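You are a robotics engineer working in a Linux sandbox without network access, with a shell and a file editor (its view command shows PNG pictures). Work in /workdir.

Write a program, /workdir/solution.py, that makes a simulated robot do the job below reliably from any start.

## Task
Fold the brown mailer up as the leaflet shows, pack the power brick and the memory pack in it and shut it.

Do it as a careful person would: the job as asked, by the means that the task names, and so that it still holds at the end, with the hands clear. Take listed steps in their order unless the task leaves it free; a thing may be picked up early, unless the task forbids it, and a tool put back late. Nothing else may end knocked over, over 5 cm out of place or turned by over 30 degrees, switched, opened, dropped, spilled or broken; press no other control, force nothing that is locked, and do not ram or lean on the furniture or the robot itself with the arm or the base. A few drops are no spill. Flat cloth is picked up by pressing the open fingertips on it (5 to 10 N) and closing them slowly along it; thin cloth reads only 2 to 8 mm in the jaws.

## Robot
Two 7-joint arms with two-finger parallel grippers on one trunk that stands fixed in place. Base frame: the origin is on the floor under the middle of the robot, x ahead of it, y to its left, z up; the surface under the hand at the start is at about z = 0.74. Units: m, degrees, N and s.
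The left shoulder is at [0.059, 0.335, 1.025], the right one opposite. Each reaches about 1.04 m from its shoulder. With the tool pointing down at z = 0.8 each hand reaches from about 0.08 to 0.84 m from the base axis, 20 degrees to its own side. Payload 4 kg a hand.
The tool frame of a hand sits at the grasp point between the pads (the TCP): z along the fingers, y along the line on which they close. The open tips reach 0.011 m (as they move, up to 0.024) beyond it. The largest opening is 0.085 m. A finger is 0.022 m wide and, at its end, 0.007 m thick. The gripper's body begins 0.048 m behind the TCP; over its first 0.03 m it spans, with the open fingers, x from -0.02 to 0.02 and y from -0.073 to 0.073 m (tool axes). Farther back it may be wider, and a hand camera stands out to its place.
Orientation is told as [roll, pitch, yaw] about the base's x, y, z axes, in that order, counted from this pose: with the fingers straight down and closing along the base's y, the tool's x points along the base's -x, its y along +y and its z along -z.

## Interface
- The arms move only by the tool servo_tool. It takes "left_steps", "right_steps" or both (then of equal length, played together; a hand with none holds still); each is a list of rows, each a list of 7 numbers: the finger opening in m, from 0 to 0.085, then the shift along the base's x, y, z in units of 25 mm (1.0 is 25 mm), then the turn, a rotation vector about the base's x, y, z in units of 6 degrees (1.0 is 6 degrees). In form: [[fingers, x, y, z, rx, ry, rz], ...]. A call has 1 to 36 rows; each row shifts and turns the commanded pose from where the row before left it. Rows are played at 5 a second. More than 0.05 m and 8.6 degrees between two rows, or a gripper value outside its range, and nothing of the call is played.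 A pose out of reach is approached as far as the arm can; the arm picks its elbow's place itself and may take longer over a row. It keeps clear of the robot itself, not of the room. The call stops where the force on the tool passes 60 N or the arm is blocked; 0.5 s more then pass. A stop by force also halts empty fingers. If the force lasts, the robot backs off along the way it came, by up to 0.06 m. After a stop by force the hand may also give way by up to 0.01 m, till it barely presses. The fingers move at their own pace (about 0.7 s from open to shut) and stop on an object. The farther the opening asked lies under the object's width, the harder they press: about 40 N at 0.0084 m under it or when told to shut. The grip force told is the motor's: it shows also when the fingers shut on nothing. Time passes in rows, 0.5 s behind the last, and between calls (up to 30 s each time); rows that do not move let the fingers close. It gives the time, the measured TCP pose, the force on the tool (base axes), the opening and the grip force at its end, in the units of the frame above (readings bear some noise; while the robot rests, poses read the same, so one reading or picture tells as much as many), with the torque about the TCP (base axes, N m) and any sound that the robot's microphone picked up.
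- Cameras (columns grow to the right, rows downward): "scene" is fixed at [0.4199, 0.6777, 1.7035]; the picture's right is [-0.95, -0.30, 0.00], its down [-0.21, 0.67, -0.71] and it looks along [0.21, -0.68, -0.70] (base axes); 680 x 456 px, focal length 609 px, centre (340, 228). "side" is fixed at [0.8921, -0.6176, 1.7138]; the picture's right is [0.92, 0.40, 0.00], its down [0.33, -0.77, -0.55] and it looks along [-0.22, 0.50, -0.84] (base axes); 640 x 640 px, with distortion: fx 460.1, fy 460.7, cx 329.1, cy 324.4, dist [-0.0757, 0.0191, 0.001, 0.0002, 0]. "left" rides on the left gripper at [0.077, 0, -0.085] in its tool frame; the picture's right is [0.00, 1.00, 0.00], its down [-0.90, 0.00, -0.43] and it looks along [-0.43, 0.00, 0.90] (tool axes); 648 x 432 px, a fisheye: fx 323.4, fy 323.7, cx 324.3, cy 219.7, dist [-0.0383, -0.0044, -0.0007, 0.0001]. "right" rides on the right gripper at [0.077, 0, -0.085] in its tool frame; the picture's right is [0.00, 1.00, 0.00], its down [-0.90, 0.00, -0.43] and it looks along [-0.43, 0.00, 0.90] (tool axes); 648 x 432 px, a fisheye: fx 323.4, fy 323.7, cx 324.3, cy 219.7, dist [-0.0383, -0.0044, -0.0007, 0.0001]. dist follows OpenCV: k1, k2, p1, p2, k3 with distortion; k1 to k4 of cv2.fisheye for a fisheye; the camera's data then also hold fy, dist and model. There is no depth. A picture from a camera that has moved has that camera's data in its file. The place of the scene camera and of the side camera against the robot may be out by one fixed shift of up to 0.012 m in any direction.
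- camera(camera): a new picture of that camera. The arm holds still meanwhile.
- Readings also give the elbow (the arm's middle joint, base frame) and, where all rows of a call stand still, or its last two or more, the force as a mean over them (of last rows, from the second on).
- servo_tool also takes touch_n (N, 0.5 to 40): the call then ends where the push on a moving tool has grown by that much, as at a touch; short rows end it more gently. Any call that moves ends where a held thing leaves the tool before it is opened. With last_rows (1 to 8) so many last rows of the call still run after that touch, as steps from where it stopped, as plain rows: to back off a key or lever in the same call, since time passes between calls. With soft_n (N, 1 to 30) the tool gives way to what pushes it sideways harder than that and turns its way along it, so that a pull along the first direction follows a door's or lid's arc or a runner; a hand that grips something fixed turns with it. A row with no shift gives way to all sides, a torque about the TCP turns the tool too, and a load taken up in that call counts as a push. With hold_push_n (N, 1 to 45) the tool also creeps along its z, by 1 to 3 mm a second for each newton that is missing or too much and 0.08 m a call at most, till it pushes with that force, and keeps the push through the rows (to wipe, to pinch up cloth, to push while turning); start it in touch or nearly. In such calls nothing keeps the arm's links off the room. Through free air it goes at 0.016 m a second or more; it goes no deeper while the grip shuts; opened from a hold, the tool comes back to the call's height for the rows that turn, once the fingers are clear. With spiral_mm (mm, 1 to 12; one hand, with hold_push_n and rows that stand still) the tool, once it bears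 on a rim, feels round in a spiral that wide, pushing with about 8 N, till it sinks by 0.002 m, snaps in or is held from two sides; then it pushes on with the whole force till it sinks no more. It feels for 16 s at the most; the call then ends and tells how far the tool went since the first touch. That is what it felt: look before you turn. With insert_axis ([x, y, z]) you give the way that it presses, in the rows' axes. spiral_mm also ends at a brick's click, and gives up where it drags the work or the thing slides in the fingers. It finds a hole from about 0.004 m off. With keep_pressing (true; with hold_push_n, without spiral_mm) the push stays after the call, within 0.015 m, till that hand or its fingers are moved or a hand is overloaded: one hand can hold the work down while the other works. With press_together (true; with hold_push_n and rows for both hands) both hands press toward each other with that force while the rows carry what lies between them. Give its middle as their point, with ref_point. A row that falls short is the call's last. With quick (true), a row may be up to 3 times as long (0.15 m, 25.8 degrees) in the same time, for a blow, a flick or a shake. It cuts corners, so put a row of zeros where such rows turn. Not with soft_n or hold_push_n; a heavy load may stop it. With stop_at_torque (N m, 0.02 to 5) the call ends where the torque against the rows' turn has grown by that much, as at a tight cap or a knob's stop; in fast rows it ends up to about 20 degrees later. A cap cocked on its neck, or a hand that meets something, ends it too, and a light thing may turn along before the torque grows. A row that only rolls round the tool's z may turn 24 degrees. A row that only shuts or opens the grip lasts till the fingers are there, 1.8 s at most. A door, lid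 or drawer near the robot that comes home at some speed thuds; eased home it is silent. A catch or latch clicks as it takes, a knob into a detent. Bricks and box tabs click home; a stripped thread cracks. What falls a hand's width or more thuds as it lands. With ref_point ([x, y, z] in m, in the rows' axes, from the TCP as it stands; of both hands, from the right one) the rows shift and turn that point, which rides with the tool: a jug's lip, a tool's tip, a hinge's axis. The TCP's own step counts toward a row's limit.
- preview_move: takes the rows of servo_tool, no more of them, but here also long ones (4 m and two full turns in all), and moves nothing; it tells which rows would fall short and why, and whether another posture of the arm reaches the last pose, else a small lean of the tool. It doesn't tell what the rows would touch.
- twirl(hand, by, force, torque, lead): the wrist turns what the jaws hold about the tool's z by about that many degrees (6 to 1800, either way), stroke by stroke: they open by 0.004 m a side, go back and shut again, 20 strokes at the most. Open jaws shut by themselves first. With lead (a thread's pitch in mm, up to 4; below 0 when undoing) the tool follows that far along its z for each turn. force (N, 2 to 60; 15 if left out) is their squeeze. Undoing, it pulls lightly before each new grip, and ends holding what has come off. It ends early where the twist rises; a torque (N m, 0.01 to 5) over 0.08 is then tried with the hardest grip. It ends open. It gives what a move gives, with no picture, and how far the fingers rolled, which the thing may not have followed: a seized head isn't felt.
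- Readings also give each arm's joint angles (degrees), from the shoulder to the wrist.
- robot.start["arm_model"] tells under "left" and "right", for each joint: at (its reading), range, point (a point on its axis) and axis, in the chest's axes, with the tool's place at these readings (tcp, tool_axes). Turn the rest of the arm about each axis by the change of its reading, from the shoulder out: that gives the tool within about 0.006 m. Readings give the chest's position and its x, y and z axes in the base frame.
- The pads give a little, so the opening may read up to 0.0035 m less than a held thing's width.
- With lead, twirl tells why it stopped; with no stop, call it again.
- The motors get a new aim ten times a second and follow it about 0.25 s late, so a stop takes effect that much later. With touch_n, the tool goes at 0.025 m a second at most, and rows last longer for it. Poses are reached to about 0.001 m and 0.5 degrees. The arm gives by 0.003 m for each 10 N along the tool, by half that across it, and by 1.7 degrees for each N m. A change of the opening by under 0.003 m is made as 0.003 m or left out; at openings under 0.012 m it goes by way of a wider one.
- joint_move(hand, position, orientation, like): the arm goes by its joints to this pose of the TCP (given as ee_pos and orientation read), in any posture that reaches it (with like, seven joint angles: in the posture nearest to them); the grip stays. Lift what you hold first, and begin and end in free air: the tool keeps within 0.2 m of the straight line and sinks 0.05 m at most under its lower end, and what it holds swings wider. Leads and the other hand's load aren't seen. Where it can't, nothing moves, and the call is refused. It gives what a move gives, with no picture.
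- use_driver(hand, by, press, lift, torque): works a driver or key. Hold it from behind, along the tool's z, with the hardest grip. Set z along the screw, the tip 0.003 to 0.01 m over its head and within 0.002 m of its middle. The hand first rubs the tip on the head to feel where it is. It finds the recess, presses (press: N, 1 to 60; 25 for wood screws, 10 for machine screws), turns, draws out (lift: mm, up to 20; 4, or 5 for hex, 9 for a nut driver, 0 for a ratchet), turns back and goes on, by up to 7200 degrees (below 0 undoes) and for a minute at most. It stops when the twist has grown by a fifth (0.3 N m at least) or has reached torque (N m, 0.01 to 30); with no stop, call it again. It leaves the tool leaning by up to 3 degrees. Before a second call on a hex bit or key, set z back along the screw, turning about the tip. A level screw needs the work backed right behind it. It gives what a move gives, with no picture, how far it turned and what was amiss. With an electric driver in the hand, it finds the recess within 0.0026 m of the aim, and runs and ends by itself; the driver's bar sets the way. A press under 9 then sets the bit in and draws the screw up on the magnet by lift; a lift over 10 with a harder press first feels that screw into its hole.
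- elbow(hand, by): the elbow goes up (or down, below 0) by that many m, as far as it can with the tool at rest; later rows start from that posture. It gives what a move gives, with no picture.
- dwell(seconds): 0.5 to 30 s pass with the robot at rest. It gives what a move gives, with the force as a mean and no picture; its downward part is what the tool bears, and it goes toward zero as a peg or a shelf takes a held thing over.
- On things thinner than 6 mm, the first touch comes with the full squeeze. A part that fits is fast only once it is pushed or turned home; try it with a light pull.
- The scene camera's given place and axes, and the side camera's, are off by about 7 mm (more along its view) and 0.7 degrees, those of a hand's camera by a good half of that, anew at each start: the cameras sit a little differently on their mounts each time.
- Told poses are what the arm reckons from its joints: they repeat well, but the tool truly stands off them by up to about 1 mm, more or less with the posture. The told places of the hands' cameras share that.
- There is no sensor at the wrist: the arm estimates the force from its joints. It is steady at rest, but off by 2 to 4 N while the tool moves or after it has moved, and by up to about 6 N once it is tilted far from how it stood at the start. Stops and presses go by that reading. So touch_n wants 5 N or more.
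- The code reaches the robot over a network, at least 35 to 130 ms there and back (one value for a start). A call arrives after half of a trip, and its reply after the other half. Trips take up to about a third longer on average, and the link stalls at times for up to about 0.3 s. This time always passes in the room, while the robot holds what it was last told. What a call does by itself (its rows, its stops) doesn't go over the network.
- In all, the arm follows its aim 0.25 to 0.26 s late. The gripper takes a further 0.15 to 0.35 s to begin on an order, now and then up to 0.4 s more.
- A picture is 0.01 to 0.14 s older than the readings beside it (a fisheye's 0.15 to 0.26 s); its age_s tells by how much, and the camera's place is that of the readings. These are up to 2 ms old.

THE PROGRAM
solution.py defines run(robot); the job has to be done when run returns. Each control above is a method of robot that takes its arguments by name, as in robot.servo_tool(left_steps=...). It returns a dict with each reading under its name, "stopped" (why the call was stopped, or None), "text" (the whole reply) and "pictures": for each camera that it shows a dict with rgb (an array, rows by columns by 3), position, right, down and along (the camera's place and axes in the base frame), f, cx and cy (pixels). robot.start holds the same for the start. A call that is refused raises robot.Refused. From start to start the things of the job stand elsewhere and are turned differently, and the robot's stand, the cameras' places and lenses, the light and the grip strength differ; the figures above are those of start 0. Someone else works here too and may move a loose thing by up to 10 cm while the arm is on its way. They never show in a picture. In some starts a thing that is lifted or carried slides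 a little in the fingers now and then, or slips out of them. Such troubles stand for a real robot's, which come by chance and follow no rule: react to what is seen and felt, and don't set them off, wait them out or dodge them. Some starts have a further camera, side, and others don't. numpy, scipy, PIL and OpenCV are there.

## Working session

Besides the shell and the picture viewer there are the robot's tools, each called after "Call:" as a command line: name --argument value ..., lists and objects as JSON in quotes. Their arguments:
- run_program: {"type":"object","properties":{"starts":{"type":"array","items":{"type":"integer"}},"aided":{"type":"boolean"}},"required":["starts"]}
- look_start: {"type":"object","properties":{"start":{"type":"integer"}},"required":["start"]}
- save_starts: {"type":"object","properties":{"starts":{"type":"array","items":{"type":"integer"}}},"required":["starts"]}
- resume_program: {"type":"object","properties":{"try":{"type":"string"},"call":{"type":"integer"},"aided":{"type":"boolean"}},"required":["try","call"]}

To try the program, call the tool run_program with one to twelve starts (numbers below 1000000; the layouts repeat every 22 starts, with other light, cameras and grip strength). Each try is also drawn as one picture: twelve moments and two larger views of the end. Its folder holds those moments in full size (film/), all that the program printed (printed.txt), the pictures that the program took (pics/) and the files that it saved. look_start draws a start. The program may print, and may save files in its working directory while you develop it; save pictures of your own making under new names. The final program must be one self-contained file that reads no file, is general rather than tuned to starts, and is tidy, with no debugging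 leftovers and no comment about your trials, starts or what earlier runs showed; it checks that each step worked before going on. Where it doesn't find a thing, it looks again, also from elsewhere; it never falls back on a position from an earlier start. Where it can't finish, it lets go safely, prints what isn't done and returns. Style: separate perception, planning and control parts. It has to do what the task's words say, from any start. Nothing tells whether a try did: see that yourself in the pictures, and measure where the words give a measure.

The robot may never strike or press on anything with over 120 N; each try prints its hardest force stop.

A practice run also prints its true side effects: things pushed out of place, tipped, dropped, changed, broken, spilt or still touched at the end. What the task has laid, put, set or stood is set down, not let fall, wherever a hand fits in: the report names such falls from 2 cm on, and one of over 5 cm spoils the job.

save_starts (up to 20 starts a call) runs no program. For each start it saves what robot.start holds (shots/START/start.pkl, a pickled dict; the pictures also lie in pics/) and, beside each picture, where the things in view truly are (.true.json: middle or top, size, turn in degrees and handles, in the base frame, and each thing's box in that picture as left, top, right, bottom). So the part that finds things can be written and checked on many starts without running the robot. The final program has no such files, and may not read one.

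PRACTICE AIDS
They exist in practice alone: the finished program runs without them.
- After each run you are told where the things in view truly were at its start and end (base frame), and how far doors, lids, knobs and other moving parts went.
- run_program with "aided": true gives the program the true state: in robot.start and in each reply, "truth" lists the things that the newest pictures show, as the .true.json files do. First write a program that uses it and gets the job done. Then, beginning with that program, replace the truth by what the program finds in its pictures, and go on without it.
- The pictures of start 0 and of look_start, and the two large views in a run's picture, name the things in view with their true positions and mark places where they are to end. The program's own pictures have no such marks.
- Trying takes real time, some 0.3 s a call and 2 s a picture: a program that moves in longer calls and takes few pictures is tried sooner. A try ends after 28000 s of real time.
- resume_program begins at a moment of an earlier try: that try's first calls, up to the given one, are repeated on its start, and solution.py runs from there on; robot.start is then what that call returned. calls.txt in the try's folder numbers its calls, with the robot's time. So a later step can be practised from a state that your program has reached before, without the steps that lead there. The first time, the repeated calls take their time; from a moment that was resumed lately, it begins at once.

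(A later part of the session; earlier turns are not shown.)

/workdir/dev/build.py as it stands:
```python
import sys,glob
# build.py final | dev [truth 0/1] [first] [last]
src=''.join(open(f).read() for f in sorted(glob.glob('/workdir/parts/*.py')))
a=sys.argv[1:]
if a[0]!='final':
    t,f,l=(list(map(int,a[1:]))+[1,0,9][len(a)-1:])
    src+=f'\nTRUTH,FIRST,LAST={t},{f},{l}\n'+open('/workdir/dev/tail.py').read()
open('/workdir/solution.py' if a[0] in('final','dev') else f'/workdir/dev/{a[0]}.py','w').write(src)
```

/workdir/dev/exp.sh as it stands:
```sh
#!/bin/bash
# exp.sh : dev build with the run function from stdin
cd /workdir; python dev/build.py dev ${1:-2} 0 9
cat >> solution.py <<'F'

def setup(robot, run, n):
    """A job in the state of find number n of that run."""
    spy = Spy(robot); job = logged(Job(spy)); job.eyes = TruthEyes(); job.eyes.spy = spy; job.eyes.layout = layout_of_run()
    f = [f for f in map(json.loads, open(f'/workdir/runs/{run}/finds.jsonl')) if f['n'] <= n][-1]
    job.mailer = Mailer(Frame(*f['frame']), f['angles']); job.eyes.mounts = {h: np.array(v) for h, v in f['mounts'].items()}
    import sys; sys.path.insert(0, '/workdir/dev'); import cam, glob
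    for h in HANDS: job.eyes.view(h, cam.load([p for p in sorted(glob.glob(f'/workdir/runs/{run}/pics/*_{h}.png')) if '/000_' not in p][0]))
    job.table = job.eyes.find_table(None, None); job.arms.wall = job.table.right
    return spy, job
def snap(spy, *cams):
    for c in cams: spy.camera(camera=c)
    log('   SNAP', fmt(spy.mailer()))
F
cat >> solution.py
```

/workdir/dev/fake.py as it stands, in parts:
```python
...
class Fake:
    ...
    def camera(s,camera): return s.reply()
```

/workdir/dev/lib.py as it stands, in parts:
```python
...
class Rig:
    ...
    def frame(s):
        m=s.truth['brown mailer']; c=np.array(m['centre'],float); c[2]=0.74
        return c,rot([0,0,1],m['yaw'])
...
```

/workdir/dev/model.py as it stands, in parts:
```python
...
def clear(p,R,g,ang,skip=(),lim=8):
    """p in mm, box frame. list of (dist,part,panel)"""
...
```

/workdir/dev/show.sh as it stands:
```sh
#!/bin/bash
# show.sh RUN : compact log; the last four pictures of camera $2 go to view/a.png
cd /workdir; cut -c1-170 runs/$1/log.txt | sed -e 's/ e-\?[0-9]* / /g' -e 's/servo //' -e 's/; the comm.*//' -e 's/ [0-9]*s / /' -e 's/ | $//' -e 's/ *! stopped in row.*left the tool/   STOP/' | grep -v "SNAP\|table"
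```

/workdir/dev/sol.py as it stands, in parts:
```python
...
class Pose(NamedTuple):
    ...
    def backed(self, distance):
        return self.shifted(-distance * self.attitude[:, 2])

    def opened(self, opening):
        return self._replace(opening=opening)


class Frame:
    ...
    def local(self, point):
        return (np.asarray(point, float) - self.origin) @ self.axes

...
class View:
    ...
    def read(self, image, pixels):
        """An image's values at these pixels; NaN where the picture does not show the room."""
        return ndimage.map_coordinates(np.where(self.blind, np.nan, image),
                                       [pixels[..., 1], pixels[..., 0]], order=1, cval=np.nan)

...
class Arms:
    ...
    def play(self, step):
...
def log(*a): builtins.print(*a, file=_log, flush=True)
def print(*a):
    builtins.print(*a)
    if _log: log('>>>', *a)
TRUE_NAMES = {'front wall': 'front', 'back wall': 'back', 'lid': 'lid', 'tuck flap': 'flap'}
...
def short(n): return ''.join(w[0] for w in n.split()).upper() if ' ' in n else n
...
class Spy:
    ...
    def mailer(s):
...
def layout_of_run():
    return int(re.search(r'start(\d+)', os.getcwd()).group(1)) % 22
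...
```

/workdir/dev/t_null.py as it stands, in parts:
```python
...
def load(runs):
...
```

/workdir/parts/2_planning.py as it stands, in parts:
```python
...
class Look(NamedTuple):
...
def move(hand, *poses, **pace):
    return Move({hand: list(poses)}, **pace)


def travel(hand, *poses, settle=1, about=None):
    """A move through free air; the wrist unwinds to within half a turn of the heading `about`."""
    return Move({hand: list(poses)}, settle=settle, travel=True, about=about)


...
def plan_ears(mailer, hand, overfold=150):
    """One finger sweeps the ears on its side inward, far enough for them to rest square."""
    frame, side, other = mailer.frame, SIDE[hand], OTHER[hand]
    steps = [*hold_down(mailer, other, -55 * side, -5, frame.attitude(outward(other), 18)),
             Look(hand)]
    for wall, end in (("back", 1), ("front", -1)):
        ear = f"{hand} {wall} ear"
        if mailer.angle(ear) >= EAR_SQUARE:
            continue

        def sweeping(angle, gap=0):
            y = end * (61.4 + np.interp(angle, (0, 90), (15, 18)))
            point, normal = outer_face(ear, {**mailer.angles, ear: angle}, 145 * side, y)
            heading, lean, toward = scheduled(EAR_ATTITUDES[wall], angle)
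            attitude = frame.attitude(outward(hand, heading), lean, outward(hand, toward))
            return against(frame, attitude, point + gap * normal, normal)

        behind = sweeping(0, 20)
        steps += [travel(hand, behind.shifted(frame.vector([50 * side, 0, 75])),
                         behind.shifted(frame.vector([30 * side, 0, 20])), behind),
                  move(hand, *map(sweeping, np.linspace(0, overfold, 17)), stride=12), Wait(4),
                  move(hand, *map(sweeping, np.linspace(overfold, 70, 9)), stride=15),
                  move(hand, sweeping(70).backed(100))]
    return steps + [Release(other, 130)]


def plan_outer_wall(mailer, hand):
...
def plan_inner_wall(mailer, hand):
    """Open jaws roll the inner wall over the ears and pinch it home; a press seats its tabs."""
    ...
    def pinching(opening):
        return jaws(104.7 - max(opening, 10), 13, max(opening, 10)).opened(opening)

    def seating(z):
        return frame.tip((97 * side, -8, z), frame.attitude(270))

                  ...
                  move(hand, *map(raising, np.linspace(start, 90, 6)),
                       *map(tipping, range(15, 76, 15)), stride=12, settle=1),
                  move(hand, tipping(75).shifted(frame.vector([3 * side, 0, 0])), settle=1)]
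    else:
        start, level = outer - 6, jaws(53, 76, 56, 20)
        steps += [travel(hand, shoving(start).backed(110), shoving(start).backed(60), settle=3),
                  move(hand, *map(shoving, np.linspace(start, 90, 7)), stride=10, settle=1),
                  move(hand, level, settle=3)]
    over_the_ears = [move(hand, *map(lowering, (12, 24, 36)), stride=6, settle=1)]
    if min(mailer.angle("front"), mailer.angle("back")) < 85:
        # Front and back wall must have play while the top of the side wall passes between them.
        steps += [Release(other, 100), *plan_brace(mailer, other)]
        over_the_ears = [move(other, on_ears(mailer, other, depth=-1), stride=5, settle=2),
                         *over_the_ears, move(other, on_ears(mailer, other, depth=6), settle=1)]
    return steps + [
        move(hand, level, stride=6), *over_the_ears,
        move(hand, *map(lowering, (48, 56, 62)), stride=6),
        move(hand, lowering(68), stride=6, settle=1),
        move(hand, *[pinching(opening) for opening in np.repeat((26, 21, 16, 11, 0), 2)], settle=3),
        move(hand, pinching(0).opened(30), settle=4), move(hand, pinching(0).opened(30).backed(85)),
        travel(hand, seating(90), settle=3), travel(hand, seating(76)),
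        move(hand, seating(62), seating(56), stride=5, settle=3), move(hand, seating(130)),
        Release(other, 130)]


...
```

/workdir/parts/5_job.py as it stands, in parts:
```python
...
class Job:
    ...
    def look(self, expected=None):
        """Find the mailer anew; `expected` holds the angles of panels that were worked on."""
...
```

```bash
cd /workdir; for r in 070_start15 070_start16 070_start18 070_start19 070_start21; do echo "#### $r"; dev/show.sh $r | sed -n "/== plan_inner_wall {'hand': 'left'}/,/look/p" | tail -n +9 | head -18; done; cat dev/tail.py | head -150
```

```text
#### 070_start15
[296] L36(-254,-10,65) f[1,0,1] g56
[297] L2(-254,-10,65) f[1,0,1] g56
[298] L24(-90,-8,81) f[-1,0,3] g56 | (549.3,109.2,-89.1) LFE=90 LBE=90 LO=90 LT=61 LI=13
[299] L2(-93,-8,81) f[1,0,3] g56 | LO=89 LT=63
[300] L3(-89,-8,68) f[1,0,4] g56 | LO=90 LT=79 LI=12
[301] L7(-84,-8,45) f[0,0,5] g48 | (549.4,109.6,-89.0) LO=89 LT=98 LI=24
[302] L6(-87,-8,22) f[2,0,5] g37 | LO=90 LI=51
[303] L3(-89,-8,16) f[2,0,7] g32 | (549.4,109.8,-89.1) LI=58
[304] L13(-101,-9,15) f[1,0,5] g9 | LT=71 LI=109
[305] L5(-101,-9,16) f[2,-1,0] g30 | LT=78 LI=101
[306] L3(-99,-8,98) f[2,-1,0] g30
[307] L4(-96,-8,90) f[1,-1,2] g0 | (549.3,109.7,-89.2)
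[308] L2(-97,-9,76) f[0,0,1] g0
[309] L8(-96,-9,69) f[-4,-7,27] g0 | LT=94 LI=86
   ! heard: click, click
[310] L2(-97,-9,130) f[1,-1,-1] g0 | (549.4,109.8,-89.1) LT=93
[311] R5(57,-8,24) f[-2,0,0] g0
[312] R4(57,-9,135) f[-1,-1,2] g0 | (549.3,109.7,-89.0)
#### 070_start16
[270] L2(-257,-9,59) f[0,1,2] g56
[271] L25(-89,-9,81) f[-1,1,2] g56 | (551.1,31.7,-89.4) LFE=90 LBE=90 LO=90 LT=62 LI=13
[272] L2(-92,-9,81) f[0,0,3] g56 | LO=89 LT=64 LI=12
[273] L3(-88,-8,68) f[-1,2,3] g56 | LO=90 LT=79
[274] L7(-84,-9,45) f[-1,2,4] g49 | (551.2,31.8,-89.5) LT=100 LI=22
[275] L6(-87,-8,22) f[-1,1,5] g37 | LT=99 LI=50
[276] L3(-89,-9,15) f[-1,1,4] g32 | (551.2,32.0,-89.3) LI=57
[277] L13(-101,-8,15) f[-3,-1,6] g9 | LT=70 LI=110
[278] L5(-101,-9,16) f[0,1,0] g30 | LT=78 LI=101
[279] L3(-98,-8,98) f[1,1,2] g30
[280] L4(-95,-8,90) f[-2,1,1] g0 | (551.1,32.1,-89.5)
[281] L2(-96,-10,76) f[-1,1,1] g0
[282] L8(-95,-9,70) f[-4,-6,28] g0 | (551.3,32.2,-89.3) LT=94 LI=86
   ! heard: click, click
[283] L2(-96,-9,130) f[-1,0,0] g0 | (551.4,32.2,-89.3) LT=93
[284] R4(59,-8,23) f[-1,2,-1] g0 | (551.2,32.2,-89.5)
[285] R4(59,-8,134) f[-2,1,-2] g0 | (551.0,32.0,-89.0)
[286] L36(-258,-45,266) f[1,1,0] g0 | (551.3,32.3,-89.5)
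#### 070_start18
[288] L31(-87,-10,79) f[-1,-1,2] g56 | (547.1,61.9,-86.6) front=90 LFE=90 LBE=90 LO=90 LT=67 LI=12
[289] L2(-90,-9,79) f[0,-2,2] g56 | (547.1,61.9,-86.5) LFE=89 LO=88 LT=69
[290] L3(-85,-9,66) f[-2,-1,2] g56 | LFE=90 LO=90 LT=82
[291] L7(-82,-9,42) f[0,-1,3] g48 | (547.0,61.8,-86.5) LT=99 LI=24
[292] L6(-86,-8,21) f[-1,0,4] g37 | LT=100 LI=50
[293] L3(-89,-9,13) f[-5,0,3] g33 | (547.2,61.8,-86.5) LT=99 LI=57
[294] L13(-100,-9,13) f[-3,-1,4] g9 | (547.4,61.6,-86.5) LT=72 LI=108
[295] L5(-100,-10,14) f[1,0,0] g30 | LT=78 LI=101
[296] L3(-97,-9,97) f[2,-2,0] g30 | LT=79 LI=100
[297] L4(-94,-9,88) f[0,0,0] g0 | (547.3,61.7,-86.4)
[298] L2(-97,-9,76) f[0,1,0] g0
[299] L8(-96,-8,71) f[-4,-8,30] g0 | LT=94 LI=86
   ! heard: click, click
[300] L2(-96,-8,130) f[-1,-1,-1] g0 | (547.4,61.6,-86.5) LT=93
[301] R4(57,-7,23) f[-1,0,-1] g0 | (547.4,61.4,-86.5)
[302] R4(58,-8,134) f[0,0,-1] g0 | (547.3,61.3,-86.0)
[303] L36(-250,-32,266) f[0,-1,0] g0 | (547.4,61.3,-86.5)
[304] L3(-251,-33,269) f[0,-1,0] g0
#### 070_start19
[299] L36(-253,-9,62) f[0,0,1] g56
[300] L2(-253,-9,62) f[0,0,1] g56
[301] L25(-87,-9,81) f[1,1,2] g57 | (548.6,111.0,-89.2) LFE=90 LBE=90 LO=90 LT=63 LI=12
[302] L2(-91,-9,81) f[2,2,2] g57 | LO=88 LT=65
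[303] L3(-86,-9,68) f[1,2,2] g57 | LO=90 LT=80
[304] L7(-82,-9,45) f[1,1,4] g48 | (548.6,111.0,-89.1) LT=99 LI=23
[305] L6(-86,-8,22) f[0,1,4] g37 | (548.8,111.0,-88.9) LI=50
[306] L3(-88,-8,15) f[2,0,0] g34 | (548.2,112.2,-88.9) LI=56
   STOP
[307] R4(61,-8,4) f[2,0,22] g0 | (548.6,113.0,-89.1) LI=58
[308] L2(-89,-8,16) f[-3,2,4] g32 | LI=57
[309] L13(-100,-8,17) f[-7,1,9] g9 | LT=71 LI=109
[310] L5(-100,-9,18) f[0,2,-1] g30 | LT=79 LI=100
[311] L3(-97,-8,99) f[0,0,1] g30 | LT=80
[312] L4(-94,-9,89) f[0,1,1] g0 | (548.8,113.0,-88.9)
[313] L2(-93,-9,76) f[-1,0,-1] g0
[314] L8(-92,-9,68) f[-1,-5,23] g0 | LT=94 LI=86
   ! heard: click, click
#### 070_start21
[275] L25(-89,-7,81) f[3,-2,3] g56 | (554.1,37.0,-88.3) LFE=90 LBE=90 LO=90 LT=62 LI=13
[276] L2(-92,-6,81) f[5,-1,3] g56 | LO=89 LT=64 LI=12
[277] L3(-88,-7,68) f[2,1,2] g56 | LO=90 LT=79
[278] L7(-83,-7,45) f[4,0,2] g49 | (554.2,37.0,-88.3) LT=99 LI=23
[279] L6(-87,-6,22) f[3,1,3] g37 | LI=50
[280] L3(-89,-6,15) f[3,1,2] g33 | LI=57
[281] L13(-101,-7,15) f[2,-2,2] g9 | LT=71 LI=109
[282] L5(-101,-7,16) f[3,1,-2] g30 | LT=79 LI=100
[283] L3(-99,-7,98) f[4,0,-2] g30
[284] L4(-96,-7,89) f[1,1,1] g0 | (554.1,37.0,-88.3)
[285] L2(-96,-7,76) f[2,0,0] g0
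[286] L8(-95,-7,69) f[0,-6,25] g0 | LT=94 LI=86
   ! heard: click, click
[287] L2(-95,-7,130) f[2,1,-3] g0 | (554.2,37.0,-88.3) back=89 LT=93
[288] R4(59,-7,24) f[0,-1,0] g0
[289] R4(60,-7,134) f[-1,-1,0] g0 | (554.0,37.0,-88.0)
[290] L36(-259,-35,266) f[3,1,-4] g0 | (554.2,37.1,-88.3)
[291] L3(-259,-36,270) f[3,2,-5] g0


# ---------------------------------------------------------------- development tail
import os, json, pickle, time, builtins, traceback, inspect
_log = open('log.txt', 'w') if '/runs/' in os.getcwd() else None
def log(*a): builtins.print(*a, file=_log, flush=True)
def print(*a):
    builtins.print(*a)
    if _log: log('>>>', *a)
TRUE_NAMES = {'front wall': 'front', 'back wall': 'back', 'lid': 'lid', 'tuck flap': 'flap'}
for _h in HANDS:
    TRUE_NAMES.update({f'{_h} front ear': f'{_h} front ear', f'{_h} back ear': f'{_h} back ear', f'{_h} lid wing': f'{_h} wing',
                       f'{_h} outer wall': f'{_h} outer', f'{_h} wall top': f'{_h} top', f'{_h} inner wall': f'{_h} inner'})
def short(n): return ''.join(w[0] for w in n.split()).upper() if ' ' in n else n
def fmt(m): return f"({m.frame.x:.1f},{m.frame.y:.1f},{m.frame.yaw:.1f}) " + ' '.join(f'{short(k)}={v:.0f}' for k, v in m.angles.items() if abs(v) > 1.5)
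class Spy:
    """Logs every call and keeps the truth."""
    def __init__(s, robot):
        s.robot, s.Refused, s.n, s.truth, s.last = robot, robot.Refused, 0, {}, robot.start
        start = robot.start
        if 'left_ee_pos' not in start: start = dict(robot.dwell(seconds=0.5))
        if 'arm_model' not in start:
            k = int(os.getcwd().split('start')[-1].split('_')[0].split('/')[0]) if _log else 0
            start = dict(start, arm_model=pickle.load(open(f'/workdir/shots/{k % 22}/start.pkl', 'rb'))['arm_model'])
        s.start = s.last = start; s.note(start); s.looks = []
    def note(s, r):
        for t in r.get('truth') or []: s.truth[t['name'].replace('brown mailer ', '')] = dict(t, n=s.n)
    def mailer(s):
        m = s.truth['brown mailer']; A = [(0, 0)]; B = [m['centre'][:2]]
        for n, p in {'right outer wall': (103.3, 0), 'front wall': (0, -61.4), 'back wall': (0, 61.4), 'left outer wall': (-103.3, 0)}.items():
            t = s.truth.get(n)
            if t and t['n'] == m['n']: A.append(p); B.append(t['pivot'][:2])
        A = np.array(A, float); B = np.array(B) * 1000; yaw = m['yaw']
        if len(A) >= 4:
            a = A - A.mean(0); b = B - B.mean(0)
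            yaw += np.clip(wrap(np.degrees(np.arctan2(np.sum(a[:, 0] * b[:, 1] - a[:, 1] * b[:, 0]), np.sum(a * b))) - yaw), -0.5, 0.5)
        c = B.mean(0) - rotation(UP * yaw)[:2, :2] @ A.mean(0)
        return Mailer(Frame(*c, yaw), {v: s.truth[k]['now'] for k, v in TRUE_NAMES.items() if k in s.truth})
    def __getattr__(s, name):
        f = getattr(s.robot, name)
        def call(**kw):
            try: r = f(**kw)
            except s.Refused as e: log('   REFUSED', name, e); raise
            s.n += 1; s.note(r)
            if name == 'camera':
                if _log and s.truth:
                    with open('looks.jsonl', 'a') as o: o.write(json.dumps({'n': s.n, 'camera': kw['camera'], 'truth': s.truth, 'hands': {k: v for k, v in s.last.items() if k.split('_', 1)[-1] in ('ee_pos', 'orientation', 'gripper_width', 'joint angles')}}) + '\n')
                return r
            if _log:
                with open('calls.jsonl', 'a') as o: o.write(json.dumps({'n': s.n, 'name': name, 'kw': kw, 'r': {k: v for k, v in r.items() if k.split('_', 1)[-1] in ('ee_pos', 'orientation', 'gripper_width', 'joint angles', 'elbow', 'contact_force', 'stopped', 't')}, 'keys': [k for k in r if k not in s.start]}, default=lambda x: np.asarray(x).tolist()) + '\n')
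            s.last = r; o = f"[{s.n}] {r['t']:.0f}s {name[:5]}"
            M = s.mailer() if 'brown mailer' in s.truth else None
            F = M.frame if M else BASE
            for h in HANDS:
                if h + '_steps' in kw or kw.get('hand') == h:
                    R = Rotation.from_euler('xyz', r[h + '_orientation'], degrees=True).as_matrix() @ TOOL_DOWN
                    p = F.local(np.array(r[h + '_ee_pos']) * 1000 + R[:, 2] * fingertip_reach(r[h + '_gripper_width'] * 1000))
                    o += f" {h[0].upper()}{len(kw.get(h + '_steps', ''))}({p[0]:.0f},{p[1]:.0f},{p[2]:.0f}) f{np.round(np.array(r[h + '_contact_force']) @ F.axes).astype(int).tolist()} g{r[h + '_gripper_width'] * 1000:.0f} e{r[h + '_elbow'][1] * 1000:.0f}".replace(', ', ',')
            if M:
                t = fmt(M) + (f" tilt{s.truth['brown mailer']['tilt']}" if s.truth['brown mailer'].get('tilt') else '')
                new = [w for w in t.split() if w not in getattr(s, 'words_', None) or []] if 'words_' in s.__dict__ else t.split()
                s.words_ = t.split(); o += ' | ' + ' '.join(new)
            if _log: log(o)
            known = ('hardest press', 'stops so far', 'mean force', 'still pressing', 'ee_pos', 'orientation', 'contact_force', 'torque', 'gripper_', 'joint angles', 'elbow', 'chest', 't:')
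            for l in r['text'].split('\n'):
                if not any(k in l.split(':')[0] + ':' for k in known) and 'allow a turn' not in l and l not in ('taken', ''): log('   !', l[:200])
            return r
        return call
TABLES = json.load(open('/workdir/dev/tables.json')) if os.path.exists('/workdir/dev/tables.json') else {}
def err(a, b, k=1): return f'[{a.x - b.x:+.1f} {a.y - b.y:+.1f} {wrap(k * (a.yaw - b.yaw)) / k:+.1f}]'
class TruthEyes(Eyes):
    """TRUTH 1: the truth steers, 2: only compared."""
    spy = None; layout = 0
    def calibrate(s, views, blank):
        m = Eyes.calibrate(s, views, blank); t = s.spy.mailer(); log('  calibrated', err(m.frame, t.frame), json.dumps({h: np.round(v, 3).tolist() for h, v in s.mounts.items()})); return t if TRUTH == 1 else m
    def find_table(s, views, blank):
        t = Eyes.find_table(s, views, blank) if views else Table(*TABLES[str(s.layout)]); log('  table', np.round(t, 1).tolist()); return t
    def find_mailer(s, views, mailer, expected):
        t = s.spy.mailer()
        if _log:
            with open('finds.jsonl', 'a') as o: o.write(json.dumps({'n': s.spy.n, 'views': len(views), 'frame': [mailer.frame.x, mailer.frame.y, mailer.frame.yaw], 'angles': mailer.angles, 'expected': expected, 'mounts': {h: v.tolist() for h, v in s.mounts.items()}}) + '\n')
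        if TRUTH == 1: log('  look', fmt(t)); return t
        m = Eyes.find_mailer(s, views, mailer, expected)
        if m is None: log('  look', fmt(t), 'NONE', s.quality); return m
        log('  look', fmt(t), f'q{s.quality[1]:.2f}', 'ERR', err(m.frame, t.frame), ' '.join(f'{short(k)}{m.angle(k) - v:+.0f}' for k, v in t.angles.items() if abs(m.angle(k) - v) > 2.5)); return m
    def unmoved(s, views, mailer):
        if _log:
            with open('finds.jsonl', 'a') as o: o.write(json.dumps({'n': s.spy.n, 'views': 1, 'frame': [mailer.frame.x, mailer.frame.y, mailer.frame.yaw], 'angles': mailer.angles, 'expected': {}, 'mounts': {h: v.tolist() for h, v in s.mounts.items()}}) + '\n')
        ok = Eyes.unmoved(s, views, mailer); log('  unmoved', ok, round(s.quality[1], 2), err(mailer.frame, s.spy.mailer().frame)); return ok
    def slide_in_hand(s, view, item, pose):
        d = Eyes.slide_in_hand(s, view, item, pose); t = s.spy.truth[item.name]
        true = (np.array(t['centre']) * 1000 - pose.backed(-fingertip_reach(item.width)).point)
        log('  slid', round(d, 1), 'true', round(true @ unit(pose.attitude[:, 0] * (1, 1, 0)), 1), 'z', round(true[2], 1), t.get('tilt') or ''); return d
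    def find_item(s, views, item, mailer):
        seen = Eyes.find_item(s, views, item, mailer) if views else None
        t = s.spy.truth.get(item.name)
        if t is None: log('  item', item.name, 'no truth', seen and (seen.frame.x, seen.frame.y)); return seen
        true = item.at(Frame(t['centre'][0] * 1000, t['centre'][1] * 1000, wrap(2 * t['yaw'], 2 * item.frame.yaw if item.frame else 0) / 2))
        log('  item', item.name, t['centre'], t['yaw'], t.get('tilt') or '', 'ERR', seen and err(seen.frame, true.frame, 2), np.round(getattr(s, 'score', 0), 2), 'narrow' if seen and seen.width < 30 else '')
        return true if TRUTH == 1 else seen
def layout_of_run():
    return int(re.search(r'start(\d+)', os.getcwd()).group(1)) % 22
def logged(job):
    for name in ('carry_out',):
        f = getattr(job, name)
        def g(plan, *a, f=f):
            log('==', getattr(getattr(plan, 'func', plan), '__name__', ''), {k: (round(v.x), round(v.y), round(v.yaw)) if isinstance(v, Frame) else v for k, v in getattr(plan, 'keywords', {}).items() if k not in ('mailer', 'nooks', 'frames')},
                {h: (None if q is None else np.round(q).astype(int).tolist(), round(m)) for h, (q, m) in job.postures_for(plan(a[0])).items()})
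            return f(plan, *a)
        setattr(job, name, g)
    return job
def run(robot, layout=None):
    spy = Spy(robot); job = logged(Job(spy)); t0 = time.time()
    if TRUTH:
        job.eyes = TruthEyes(); job.eyes.spy = spy; job.eyes.layout = layout_of_run() if layout is None else layout
    stages = job.stages()
    try:
        if FIRST:
            job.table = job.eyes.find_table(None, None); job.arms.wall = job.table.right; job.mailer = spy.mailer(); job.items = {i.name: job.eyes.find_item(None, i, None) for i in ITEMS if i.name in spy.truth}; job.look()
        for name, stage in stages[FIRST:LAST]:
            log('#####', name, f'real {time.time() - t0:.0f}s'); stage()
        log('##### END', f'real {time.time() - t0:.0f}s', fmt(job.mailer))
    except Exception:
        log(traceback.format_exc()); log('##### FAILED', f'real {time.time() - t0:.0f}s')
    return job
```

```bash
cd /workdir; cp -r parts parts_bak_070; python - <<'E'
import json
t=json.load(open('dev/tables.json'))
t.update({'15':[363.7,870,-550.2,729.1],'16':[414,918,-702.9,577],'17':[366.3,888,-694.6,578.8],'18':[414.7,930,-598.5,678.6],'19':[314.7,831,-549.3,725.9],'20':[414.4,918,-653.1,628],'21':[367.3,882,-645.1,627.6]})
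json.dump(t,open('dev/tables.json','w'))
p='parts/2_planning.py'; s=open(p).read()
s=s.replace('''    over_the_ears = [move(hand, *map(lowering, (12, 24, 36)), stride=6, settle=1)]
''','''    over_the_ears = [move(hand, level, *map(lowering, (12, 24, 36)), stride=6, settle=1)]
''')
s=s.replace('''    return steps + [
        move(hand, level, stride=6), *over_the_ears,
''','''    clear = pinching(0).opened(76)
    return steps + [
        *over_the_ears,
''')
s=s.replace('''        move(hand, pinching(0).opened(30), settle=4), move(hand, pinching(0).opened(30).backed(85)),
        travel(hand, seating(90), settle=3), travel(hand, seating(76)),
''','''        move(hand, clear, settle=5), move(hand, clear.backed(115)),
        travel(hand, seating(135), settle=4), travel(hand, seating(76)),
''')
open(p,'w').write(s)
E
cat runs/070_start17/calls.txt | sed -n 240,246p | cut -c1-150
dev/exp.sh 2 <<'E'
def run(robot):
    k = layout_of_run(); name, n = {17: ('070_start17', 242), 20: ('070_start20', 226), 19: ('070_start19', 0)}[k]
    spy, job = setup(robot, name, n)
    steps = plan_inner_wall(job.mailer, 'right')
    i = [j for j, s in enumerate(steps) if isinstance(s, Release)][0]
    job.arms.aims['right'] = job.arms.aims['right'].opened(56)
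    for s in steps[i + 1:]:
        job.arms.play(s)
    job.look({'right outer': 90, 'right top': 92, 'right inner': 87, 'front': 90, 'back': 90})
E
```

```text
240 631.3 s servo_tool
241 632.7 s servo_tool
242 633.9 s servo_tool
243 635.1 s servo_tool
244 636.7 s servo_tool
245 638.5 s servo_tool
246 640.1 s servo_tool
```

Call:
resume_program --try "070_start17" --call 242 --aided true

```text
start 17: the program ran to its end; ended at 705 s after 38 calls; force stops 0; side effects: none; picture: runs/071_start17/film.png
truly, at the start (base frame, m): brown mailer middle [0.517, 0.004, 0.741], turned -100.0 degrees; power brick middle [0.593, 0.294, 0.752], turned -24.0 degrees; brown mailer inside top [0.521, 0.004, 0.743], turned -100.0 degrees; memory pack middle [0.592, -0.272, 0.749], turned -140.0 degrees; brown mailer right wall top middle [0.488, -0.168, 0.741], turned to 0.0 degrees (shut 90.0, open 0.0); brown mailer right inner wall middle [0.481, -0.204, 0.741], turned to 0.0 degrees (shut 90.0, open 0.0); brown mailer right outer wall middle [0.494, -0.131, 0.741], turned to 0.0 degrees (shut 90.0, open 0.0); brown mailer right back ear middle [0.589, -0.137, 0.741], turned to 0.0 degrees (shut 90.0, open 0.0); brown mailer right front ear middle [0.403, -0.105, 0.741], turned to -0.0 degrees (shut 90.0, open 0.0); brown mailer left wall top middle [0.547, 0.177, 0.741], turned to 0.0 degrees (shut 90.0, open 0.0); brown mailer left outer wall middle [0.541, 0.14, 0.741], turned to 0.0 degrees (shut 90.0, open 0.0); brown mailer left inner wall middle [0.553, 0.213, 0.741], turned to 0.0 degrees (shut 90.0, open 0.0); brown mailer left front ear middle [0.446, 0.146, 0.741], turned to -0.0 degrees (shut 90.0, open 0.0); brown mailer right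 lid wing middle [0.685, -0.144, 0.741], turned to 0.0 degrees (shut 90.0, open 0.0); brown mailer back wall middle [0.612, -0.012, 0.741], turned to -0.0 degrees (shut 90.0, open 0.0); brown mailer left back ear middle [0.632, 0.114, 0.741], turned to 0.0 degrees (shut 90.0, open 0.0)
truly, at the end (base frame, m): brown mailer middle [0.552, 0.036, 0.741], turned -89.0 degrees; power brick middle [0.727, 0.395, 0.752], turned 50.0 degrees; brown mailer inside top [0.556, 0.036, 0.743], turned -89.0 degrees; memory pack middle [0.716, -0.355, 0.749], turned -47.0 degrees; brown mailer left lid wing middle [0.618, 0.154, 0.87], turned to -1.3 degrees (shut 90.0, open 0.0); brown mailer right lid wing middle [0.62, -0.081, 0.87], turned to -0.8 degrees (shut 90.0, open 0.0); brown mailer left inner wall middle [0.55, 0.219, 0.814], turned to 1.1 degrees (shut 90.0, open 0.0); brown mailer left wall top middle [0.55, 0.193, 0.789], turned to 1.1 degrees (shut 90.0, open 0.0); brown mailer tuck flap middle [0.623, 0.037, 0.96], turned to 1.1 degrees (shut 90.0, open 0.0); brown mailer right wall top middle [0.554, -0.064, 0.809], turned to 93.0 degrees (shut 90.0, open 0.0); brown mailer right outer wall middle [0.554, -0.067, 0.776], turned to 89.6 degrees (shut 90.0, open 0.0); brown mailer left outer wall middle [0.551, 0.165, 0.764], turned to 41.6 degrees (shut 90.0, open 0.0); brown mailer right front ear middle [0.52, -0.064, 0.774], turned to 89.6 degrees (shut 90.0, open 0.0); brown mailer left front ear middle [0.517, 0.137, 0.774], turned to 86.7 degrees (shut 90.0, open 0.0); brown mailer right inner wall middle [0.554, -0.06, 0.776], turned to 86.4 degrees (shut 90.0, open 0.0); brown mailer left back ear middle [0.586, 0.138, 0.775], turned to 86.4 degrees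 (shut 90.0, open 0.0)
truly, parts that move: brown mailer right wall top turns from 90 (shut) to 0 (open) degrees: 0 at the start, 0 to 98.2 on the way, 93 at the end; brown mailer right inner wall turns from 90 (shut) to 0 (open) degrees: 0 at the start, 0 to 109.5 on the way, 86.4 at the end; brown mailer right outer wall turns from 90 (shut) to 0 (open) degrees: 0 at the start, 0 to 93.4 on the way, 89.6 at the end; brown mailer right back ear turns from 90 (shut) to 0 (open) degrees: 0 at the start, -1.1 to 147.3 on the way, 89.5 at the end; brown mailer right front ear turns from 90 (shut) to 0 (open) degrees: -0 at the start, -1 to 149.3 on the way, 89.6 at the end; brown mailer left wall top turns from 90 (shut) to 0 (open) degrees: 0 at the start, 0 to 6.7 on the way, 1.1 at the end; brown mailer left outer wall turns from 90 (shut) to 0 (open) degrees: 0 at the start, -0.1 to 85.1 on the way, 41.6 at the end; brown mailer left inner wall turns from 90 (shut) to 0 (open) degrees: 0 at the start, 0 to 6 on the way, 1.1 at the end
```

Call:
resume_program --try "070_start20" --call 226 --aided true

```text
start 20: the program ran to its end; ended at 662 s after 38 calls; force stops 0; side effects: none; picture: runs/072_start20/film.png
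truly, at the start (base frame, m): brown mailer middle [0.601, -0.011, 0.741], turned -99.0 degrees; power brick middle [0.654, 0.311, 0.752], turned 150.0 degrees; brown mailer inside top [0.605, -0.012, 0.743], turned -99.0 degrees; memory pack middle [0.761, -0.362, 0.749], turned -40.0 degrees; brown mailer left front ear middle [0.527, 0.129, 0.741], turned to -0.0 degrees (shut 90.0, open 0.0); brown mailer right front ear middle [0.489, -0.123, 0.741], turned to -0.0 degrees (shut 90.0, open 0.0); brown mailer left inner wall middle [0.633, 0.198, 0.741], turned to 0.0 degrees (shut 90.0, open 0.0); brown mailer left wall top middle [0.628, 0.161, 0.741], turned to 0.0 degrees (shut 90.0, open 0.0); brown mailer left outer wall middle [0.622, 0.124, 0.741], turned to 0.0 degrees (shut 90.0, open 0.0); brown mailer right wall top middle [0.575, -0.184, 0.741], turned to 0.0 degrees (shut 90.0, open 0.0); brown mailer right outer wall middle [0.58, -0.147, 0.741], turned to 0.0 degrees (shut 90.0, open 0.0); brown mailer right inner wall middle [0.569, -0.221, 0.741], turned to 0.0 degrees (shut 90.0, open 0.0); brown mailer front wall middle [0.507, 0.003, 0.741], turned to 0.0 degrees (shut 90.0, open 0.0); brown mailer left back ear middle [0.713, 0.1, 0.741], turned to 0.0 degrees (shut 90.0, open 0.0); brown mailer right back ear middle [0.675, -0.152, 0.741], turned to 0.0 degrees (shut 90.0, open 0.0); brown mailer back wall middle [0.696, -0.026, 0.741], turned to -0.0 degrees (shut 90.0, open 0.0)
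truly, at the end (base frame, m): brown mailer middle [0.553, 0.031, 0.741], turned -91.0 degrees; power brick middle [0.774, 0.355, 0.752], turned -133.0 degrees; brown mailer inside top [0.557, 0.031, 0.743], turned -91.0 degrees; memory pack middle [0.761, -0.362, 0.749], turned -40.0 degrees; brown mailer right lid wing middle [0.617, -0.088, 0.87], turned to 0.0 degrees (shut 90.0, open 0.0); brown mailer left lid wing middle [0.621, 0.147, 0.87], turned to -0.8 degrees (shut 90.0, open 0.0); brown mailer left inner wall middle [0.556, 0.215, 0.813], turned to 1.2 degrees (shut 90.0, open 0.0); brown mailer tuck flap middle [0.622, 0.029, 0.96], turned to 1.1 degrees (shut 90.0, open 0.0); brown mailer left wall top middle [0.555, 0.188, 0.788], turned to 1.1 degrees (shut 90.0, open 0.0); brown mailer right wall top middle [0.551, -0.07, 0.809], turned to 93.3 degrees (shut 90.0, open 0.0); brown mailer right outer wall middle [0.551, -0.073, 0.776], turned to 89.6 degrees (shut 90.0, open 0.0); brown mailer left front ear middle [0.52, 0.133, 0.774], turned to 85.3 degrees (shut 90.0, open 0.0); brown mailer left outer wall middle [0.555, 0.16, 0.764], turned to 40.7 degrees (shut 90.0, open 0.0); brown mailer right front ear middle [0.517, -0.069, 0.774], turned to 89.5 degrees (shut 90.0, open 0.0); brown mailer right inner wall middle [0.551, -0.066, 0.776], turned to 86.1 degrees (shut 90.0, open 0.0); brown mailer right back ear middle [0.586, -0.07, 0.775], turned to 89.5 degrees (shut 90.0, open 0.0)
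truly, parts that move: brown mailer left front ear turns from 90 (shut) to 0 (open) degrees: -0 at the start, -1.7 to 151.3 on the way, 85.3 at the end; brown mailer right front ear turns from 90 (shut) to 0 (open) degrees: -0 at the start, -1.7 to 150 on the way, 89.5 at the end; brown mailer left inner wall turns from 90 (shut) to 0 (open) degrees: 0 at the start, 0 to 6 on the way, 1.2 at the end; brown mailer left wall top turns from 90 (shut) to 0 (open) degrees: 0 at the start, 0 to 6.7 on the way, 1.1 at the end; brown mailer left outer wall turns from 90 (shut) to 0 (open) degrees: 0 at the start, -0.1 to 85 on the way, 40.7 at the end; brown mailer right wall top turns from 90 (shut) to 0 (open) degrees: 0 at the start, 0 to 98.9 on the way, 93.3 at the end; brown mailer right outer wall turns from 90 (shut) to 0 (open) degrees: 0 at the start, 0 to 93.3 on the way, 89.6 at the end; brown mailer right inner wall turns from 90 (shut) to 0 (open) degrees: 0 at the start, 0 to 108.9 on the way, 86.1 at the end
```

```bash
cd /workdir; for r in 071_start17 072_start20; do echo "#### $r"; dev/show.sh $r | sed -n '/dwell/,$p' | tail -n +8; done
```

```text
#### 071_start17
[17] L2(-101,1,65) f[-2,-2,13] g69
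[18] L2(-101,1,64) f[-2,-3,15] g64 | LBE=90
[19] L5(-102,-1,67) f[-2,0,0] g63 | (551.3,34.3,-89.0) LFE=86 LBE=87 RT=56
   STOP
[20] L3(-102,-1,67) f[-2,0,0] g63 | RT=55
[21] R10(86,-9,44) f[0,0,2] g49 | (551.8,35.9,-89.4) front=86 LFE=85 RO=89 RT=98 RI=27
[22] L2(-100,1,65) f[-3,1,10] g64 | front=90 LFE=87 LBE=88 RI=26
[23] R6(88,-9,21) f[0,-1,2] g36 | RI=54
[24] R3(90,-9,15) f[-1,0,1] g32 | RI=59
[25] R13(100,-9,15) f[-1,2,1] g9 | (552.3,36.0,-89.2) LBE=87 LO=42 RO=90 RT=71 RI=110
[26] R6(101,-10,23) f[0,1,-2] g76 | RT=79 RI=100
[27] R3(100,-10,139) f[-1,0,-2] g76
[28] R5(97,-10,135) f[1,1,-2] g0 | (552.4,36.0,-89.1) front=91 back=88
[29] R3(98,-10,76) f[2,1,0] g0 | (552.3,36.0,-89.0)
[30] R8(96,-9,70) f[4,-3,22] g0 | RT=94 RI=86
   ! heard: click, click
[31] R2(98,-9,130) f[3,2,-1] g0 | (552.3,36.0,-89.2) RT=93
[32] L3(-99,-1,85) f[-2,0,-1] g63 | (552.3,36.0,-89.0) LBE=86
[33] L4(-99,-0,195) f[-2,1,0] g63 | (552.3,36.1,-89.1) back=89
[34] L23(-229,-10,270) f[-2,1,0] g0
[35] R36(231,-17,263) f[0,0,-2] g0 | (552.3,36.0,-89.0)
[36] R4(231,-18,269) f[1,1,0] g0
  look (552.3,36.0,-89.0) front=91 back=89 LFE=87 LBE=86 LO=42 RFE=90 RBE=90 RO=90 RT=93 RI=86 q0.98 ERR [-0.7 +1.1 -0.6] RFE-3 RBE-5 RT-10 RI+8
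#### 072_start20
[15] L2(-102,3,66) f[0,2,13] g79
[16] L2(-102,3,65) f[0,2,13] g74 | LO=44 RI=20
[17] L2(-102,3,65) f[1,1,12] g69 | LFE=88
[18] L2(-101,2,64) f[1,-2,14] g64 | LBE=89
[19] L5(-102,-1,69) f[1,2,1] g72 | LFE=87 LBE=88
   STOP
[20] L3(-102,-1,67) f[1,2,3] g63
[21] R10(83,-9,44) f[0,0,1] g48 | (551.6,31.0,-90.8) front=84 LBE=87 RT=71 RI=54
[22] L2(-102,1,65) f[1,3,9] g64 | front=88 RT=72
[23] R6(86,-9,21) f[1,1,2] g36 | front=89 RT=99 RI=51
[24] R3(88,-9,15) f[1,0,1] g33 | RI=57
[25] R13(100,-10,15) f[3,-1,4] g9 | (552.6,30.8,-90.9) LFE=85 LBE=84 LO=41 RT=71 RI=109
[26] R6(100,-10,25) f[2,-1,0] g76 | RT=77 RI=102
[27] R3(98,-10,137) f[0,-1,-1] g76 | (552.7,30.7,-91.0) RT=78
[28] R5(95,-9,134) f[2,-1,-1] g0 | RI=101
[29] R3(95,-10,76) f[0,-2,-1] g0
[30] R8(94,-10,69) f[4,-6,21] g0 | RT=94 RI=86
   ! heard: click, click
[31] R2(95,-9,130) f[2,-1,-1] g0 | RT=93
[32] L3(-102,-1,83) f[0,2,2] g62
[33] L4(-102,-2,193) f[0,0,0] g62 | (552.7,30.8,-90.9) back=88
[34] L23(-231,-17,269) f[1,4,2] g0
[35] R36(228,-8,267) f[1,-1,-2] g0 | (552.7,30.7,-91.0)
[36] R3(228,-7,270) f[1,-1,-1] g0
  look (552.7,30.7,-91.0) front=89 back=88 LFE=85 LBE=84 LO=41 RFE=90 RBE=90 RO=90 RT=93 RI=86 q0.92 ERR [-0.7 +1.7 -0.6] RFE-3 RBE-6 RT-11 RI+8
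```

```bash
cd /workdir; NB=1 dev/exp.sh 2 <<'E'
def run(robot):
    k = layout_of_run(); name, n = {17: ('070_start17', 242), 20: ('070_start20', 226), 19: ('070_start19', 0)}[k]
    spy, job = setup(robot, name, n)
    steps = plan_inner_wall(job.mailer, 'right')
    i = [j for j, s in enumerate(steps) if isinstance(s, Release)][0]
    job.arms.aims['right'] = job.arms.aims['right'].opened(56)
    def sn():
        spy.camera(camera='scene')
        t = spy.truth
        log('   ANG', {short(TRUE_NAMES[k]): (t[k]['now'] if t[k]['n'] == spy.n else None) for k in ('front wall', 'back wall', 'lid', 'right front ear', 'right back ear', 'right outer wall', 'right wall top', 'right inner wall')})
    rest = steps[i + 1:]
    j = [j for j, s in enumerate(rest) if isinstance(s, Move) and 'right' in s.paths][0]
    for s in rest[:j - 1]: job.arms.play(s)
    sn()
    for s in rest[j - 1:j + 4]:
        if 'right' in s.paths:
            for p in s.paths['right']: job.arms.play(move('right', p, stride=6, settle=1)); sn()
        else: job.arms.play(s); sn()
E
```

```text
(no output)
```

Call:
resume_program --try "070_start20" --call 226 --aided true

```text
start 20: the program crashed; ended at 622 s after 19 calls; force stops 0; side effects: mailer left front ear is still touched; mailer left back ear is still touched; mailer right inner is still touched; mailer lid is still touched; picture: runs/073_start20/film.png
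truly, at the start (base frame, m): brown mailer middle [0.601, -0.011, 0.741], turned -99.0 degrees; power brick middle [0.654, 0.311, 0.752], turned 150.0 degrees; brown mailer inside top [0.605, -0.012, 0.743], turned -99.0 degrees; memory pack middle [0.761, -0.362, 0.749], turned -40.0 degrees; brown mailer left front ear middle [0.527, 0.129, 0.741], turned to -0.0 degrees (shut 90.0, open 0.0); brown mailer right front ear middle [0.489, -0.123, 0.741], turned to -0.0 degrees (shut 90.0, open 0.0); brown mailer left inner wall middle [0.633, 0.198, 0.741], turned to 0.0 degrees (shut 90.0, open 0.0); brown mailer left wall top middle [0.628, 0.161, 0.741], turned to 0.0 degrees (shut 90.0, open 0.0); brown mailer left outer wall middle [0.622, 0.124, 0.741], turned to 0.0 degrees (shut 90.0, open 0.0); brown mailer right wall top middle [0.575, -0.184, 0.741], turned to 0.0 degrees (shut 90.0, open 0.0); brown mailer right outer wall middle [0.58, -0.147, 0.741], turned to 0.0 degrees (shut 90.0, open 0.0); brown mailer right inner wall middle [0.569, -0.221, 0.741], turned to 0.0 degrees (shut 90.0, open 0.0); brown mailer front wall middle [0.507, 0.003, 0.741], turned to 0.0 degrees (shut 90.0, open 0.0); brown mailer left back ear middle [0.713, 0.1, 0.741], turned to 0.0 degrees (shut 90.0, open 0.0); brown mailer right back ear middle [0.675, -0.152, 0.741], turned to 0.0 degrees (shut 90.0, open 0.0); brown mailer back wall middle [0.696, -0.026, 0.741], turned to -0.0 degrees (shut 90.0, open 0.0)
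truly, at the end (base frame, m): brown mailer middle [0.552, 0.031, 0.741], turned -91.0 degrees; power brick middle [0.774, 0.355, 0.752], turned -133.0 degrees; memory pack middle [0.761, -0.362, 0.749], turned -40.0 degrees; brown mailer right wall top middle [0.55, -0.069, 0.812], turned to 55.2 degrees (shut 90.0, open 0.0); brown mailer right inner wall middle [0.551, -0.034, 0.822], turned to 20.3 degrees (shut 90.0, open 0.0); brown mailer left back ear middle [0.587, 0.131, 0.774], turned to 88.1 degrees (shut 90.0, open 0.0); brown mailer left front ear middle [0.521, 0.132, 0.773], turned to 88.3 degrees (shut 90.0, open 0.0); brown mailer left wall top middle [0.554, 0.186, 0.792], turned to 1.3 degrees (shut 90.0, open 0.0); brown mailer left outer wall middle [0.554, 0.159, 0.765], turned to 44.3 degrees (shut 90.0, open 0.0); brown mailer right outer wall middle [0.55, -0.072, 0.776], turned to 90.3 degrees (shut 90.0, open 0.0); brown mailer right front ear middle [0.518, -0.068, 0.773], turned to 90.0 degrees (shut 90.0, open 0.0); brown mailer left inner wall middle [0.555, 0.211, 0.818], turned to 1.3 degrees (shut 90.0, open 0.0); brown mailer right back ear middle [0.584, -0.069, 0.774], turned to 90.0 degrees (shut 90.0, open 0.0); brown mailer left lid wing middle [0.62, 0.147, 0.87], turned to -1.2 degrees (shut 90.0, open 0.0); brown mailer right lid wing middle [0.616, -0.087, 0.87], turned to 0.0 degrees (shut 90.0, open 0.0); brown mailer lid middle [0.618, 0.03, 0.869], turned to -4.9 degrees (shut 90.0, open 0.0)
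truly, parts that move: brown mailer left front ear turns from 90 (shut) to 0 (open) degrees: -0 at the start, -0 to 88.8 on the way, 88.3 at the end; brown mailer right front ear turns from 90 (shut) to 0 (open) degrees: -0 at the start, -0 to 97.9 on the way, 90 at the end; brown mailer left inner wall turns from 90 (shut) to 0 (open) degrees: 0 at the start, 0 to 1.3 on the way, 1.3 at the end; brown mailer left wall top turns from 90 (shut) to 0 (open) degrees: 0 at the start, 0 to 1.3 on the way, 1.3 at the end; brown mailer left outer wall turns from 90 (shut) to 0 (open) degrees: 0 at the start, 0 to 45 on the way, 44.3 at the end; brown mailer right wall top turns from 90 (shut) to 0 (open) degrees: 0 at the start, 0 to 55.2 on the way, 55.2 at the end; brown mailer right outer wall turns from 90 (shut) to 0 (open) degrees: 0 at the start, 0 to 91.8 on the way, 90.3 at the end; brown mailer right inner wall turns from 90 (shut) to 0 (open) degrees: 0 at the start, 0 to 23.7 on the way, 20.3 at the end
Traceback (most recent call last):
  File "solution.py", line 2322, in run
    sn()
    ~~^^
  File "solution.py", line 2318, in sn
    log('   ANG', {short(TRUE_NAMES[k]): (t[k]['now'] if t[k]['n'] == spy.n else None) for k in ('front wall', 'back wall', 'lid', 'right front ear', 'right back ear', 'right outer wall', 'right wall top', 'right inner wall')})
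                                                         ~^^^
KeyError: 'back wall'
```

```bash
cd /workdir; dev/show.sh 073_start20 | sed -n '/dwell/,$p' | tail -n +9
```

```text
[16] L2(-103,2,65) f[0,0,13] g74 | LFE=88 LO=44
[17] L2(-102,2,65) f[1,-1,13] g70 | front=92
[18] L2(-102,0,64) f[-1,-3,15] g65 | (552.0,31.0,-91.0) lid=-5
```

```bash
cd /workdir; tail -1 runs/072_start20/looks.jsonl | python -c "
import json,sys
t=json.loads(sys.stdin.read())['truth']
for k in ('lid','right back ear','right front ear','back wall'): print(k,t.get(k))"
NB=1 dev/exp.sh 2 <<'E'
def run(robot):
    k = layout_of_run(); name, n = {17: ('070_start17', 242), 20: ('070_start20', 226), 19: ('070_start19', 0)}[k]
    spy, job = setup(robot, name, n)
    steps = plan_inner_wall(job.mailer, 'right')
    i = [j for j, s in enumerate(steps) if isinstance(s, Release)][0]
    job.arms.aims['right'] = job.arms.aims['right'].opened(56)
    def sn():
        for c in ('left', 'right', 'scene'): spy.camera(camera=c)
        t = spy.truth
        log('   ANG', {short(TRUE_NAMES[k]): (t[k]['now'] if k in t and t[k]['n'] >= spy.n - 2 else None) for k in ('front wall', 'back wall', 'lid', 'right front ear', 'right back ear', 'right outer wall', 'right wall top', 'right inner wall')},
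            [np.round(spy.mailer().frame.local(np.array(t[k]['pivot']) * 1000), 0).tolist() for k in ('lid',) if k in t])
    rest = steps[i + 1:]
    j = [j for j, s in enumerate(rest) if isinstance(s, Move) and 'right' in s.paths][0]
    for s in rest[:j - 1]: job.arms.play(s)
    sn()
    for s in rest[j - 1:j + 4]:
        if 'right' in s.paths:
            for p in s.paths['right']: job.arms.play(move('right', p, stride=6, settle=1)); sn()
        else: job.arms.play(s); sn()
E
```

```text
lid {'name': 'brown mailer lid', 'centre': [0.619, 0.029, 0.869], 'moves': 'turns', 'axis': [-0.02, -1.0, 0.0], 'pivot': [0.616, 0.029, 0.809], 'now': -1.1, 'shut_open': [90.0, 0.0], 'n': 34}
right back ear {'name': 'brown mailer right back ear', 'centre': [0.586, -0.07, 0.775], 'handles': [[0.564, -0.07, 0.772]], 'moves': 'turns', 'axis': [-0.03, 0.0, -1.0], 'pivot': [0.613, -0.07, 0.776], 'now': 89.5, 'shut_open': [90.0, 0.0], 'n': 38}
right front ear {'name': 'brown mailer right front ear', 'centre': [0.517, -0.069, 0.774], 'handles': [[0.539, -0.069, 0.771]], 'moves': 'turns', 'axis': [-0.01, 0.0, 1.0], 'pivot': [0.489, -0.068, 0.776], 'now': 89.5, 'shut_open': [90.0, 0.0], 'n': 38}
back wall {'name': 'brown mailer back wall', 'centre': [0.615, 0.03, 0.776], 'moves': 'turns', 'axis': [-0.02, -1.0, 0.0], 'pivot': [0.614, 0.03, 0.741], 'now': 88.4, 'shut_open': [90.0, 0.0], 'n': 34}
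```

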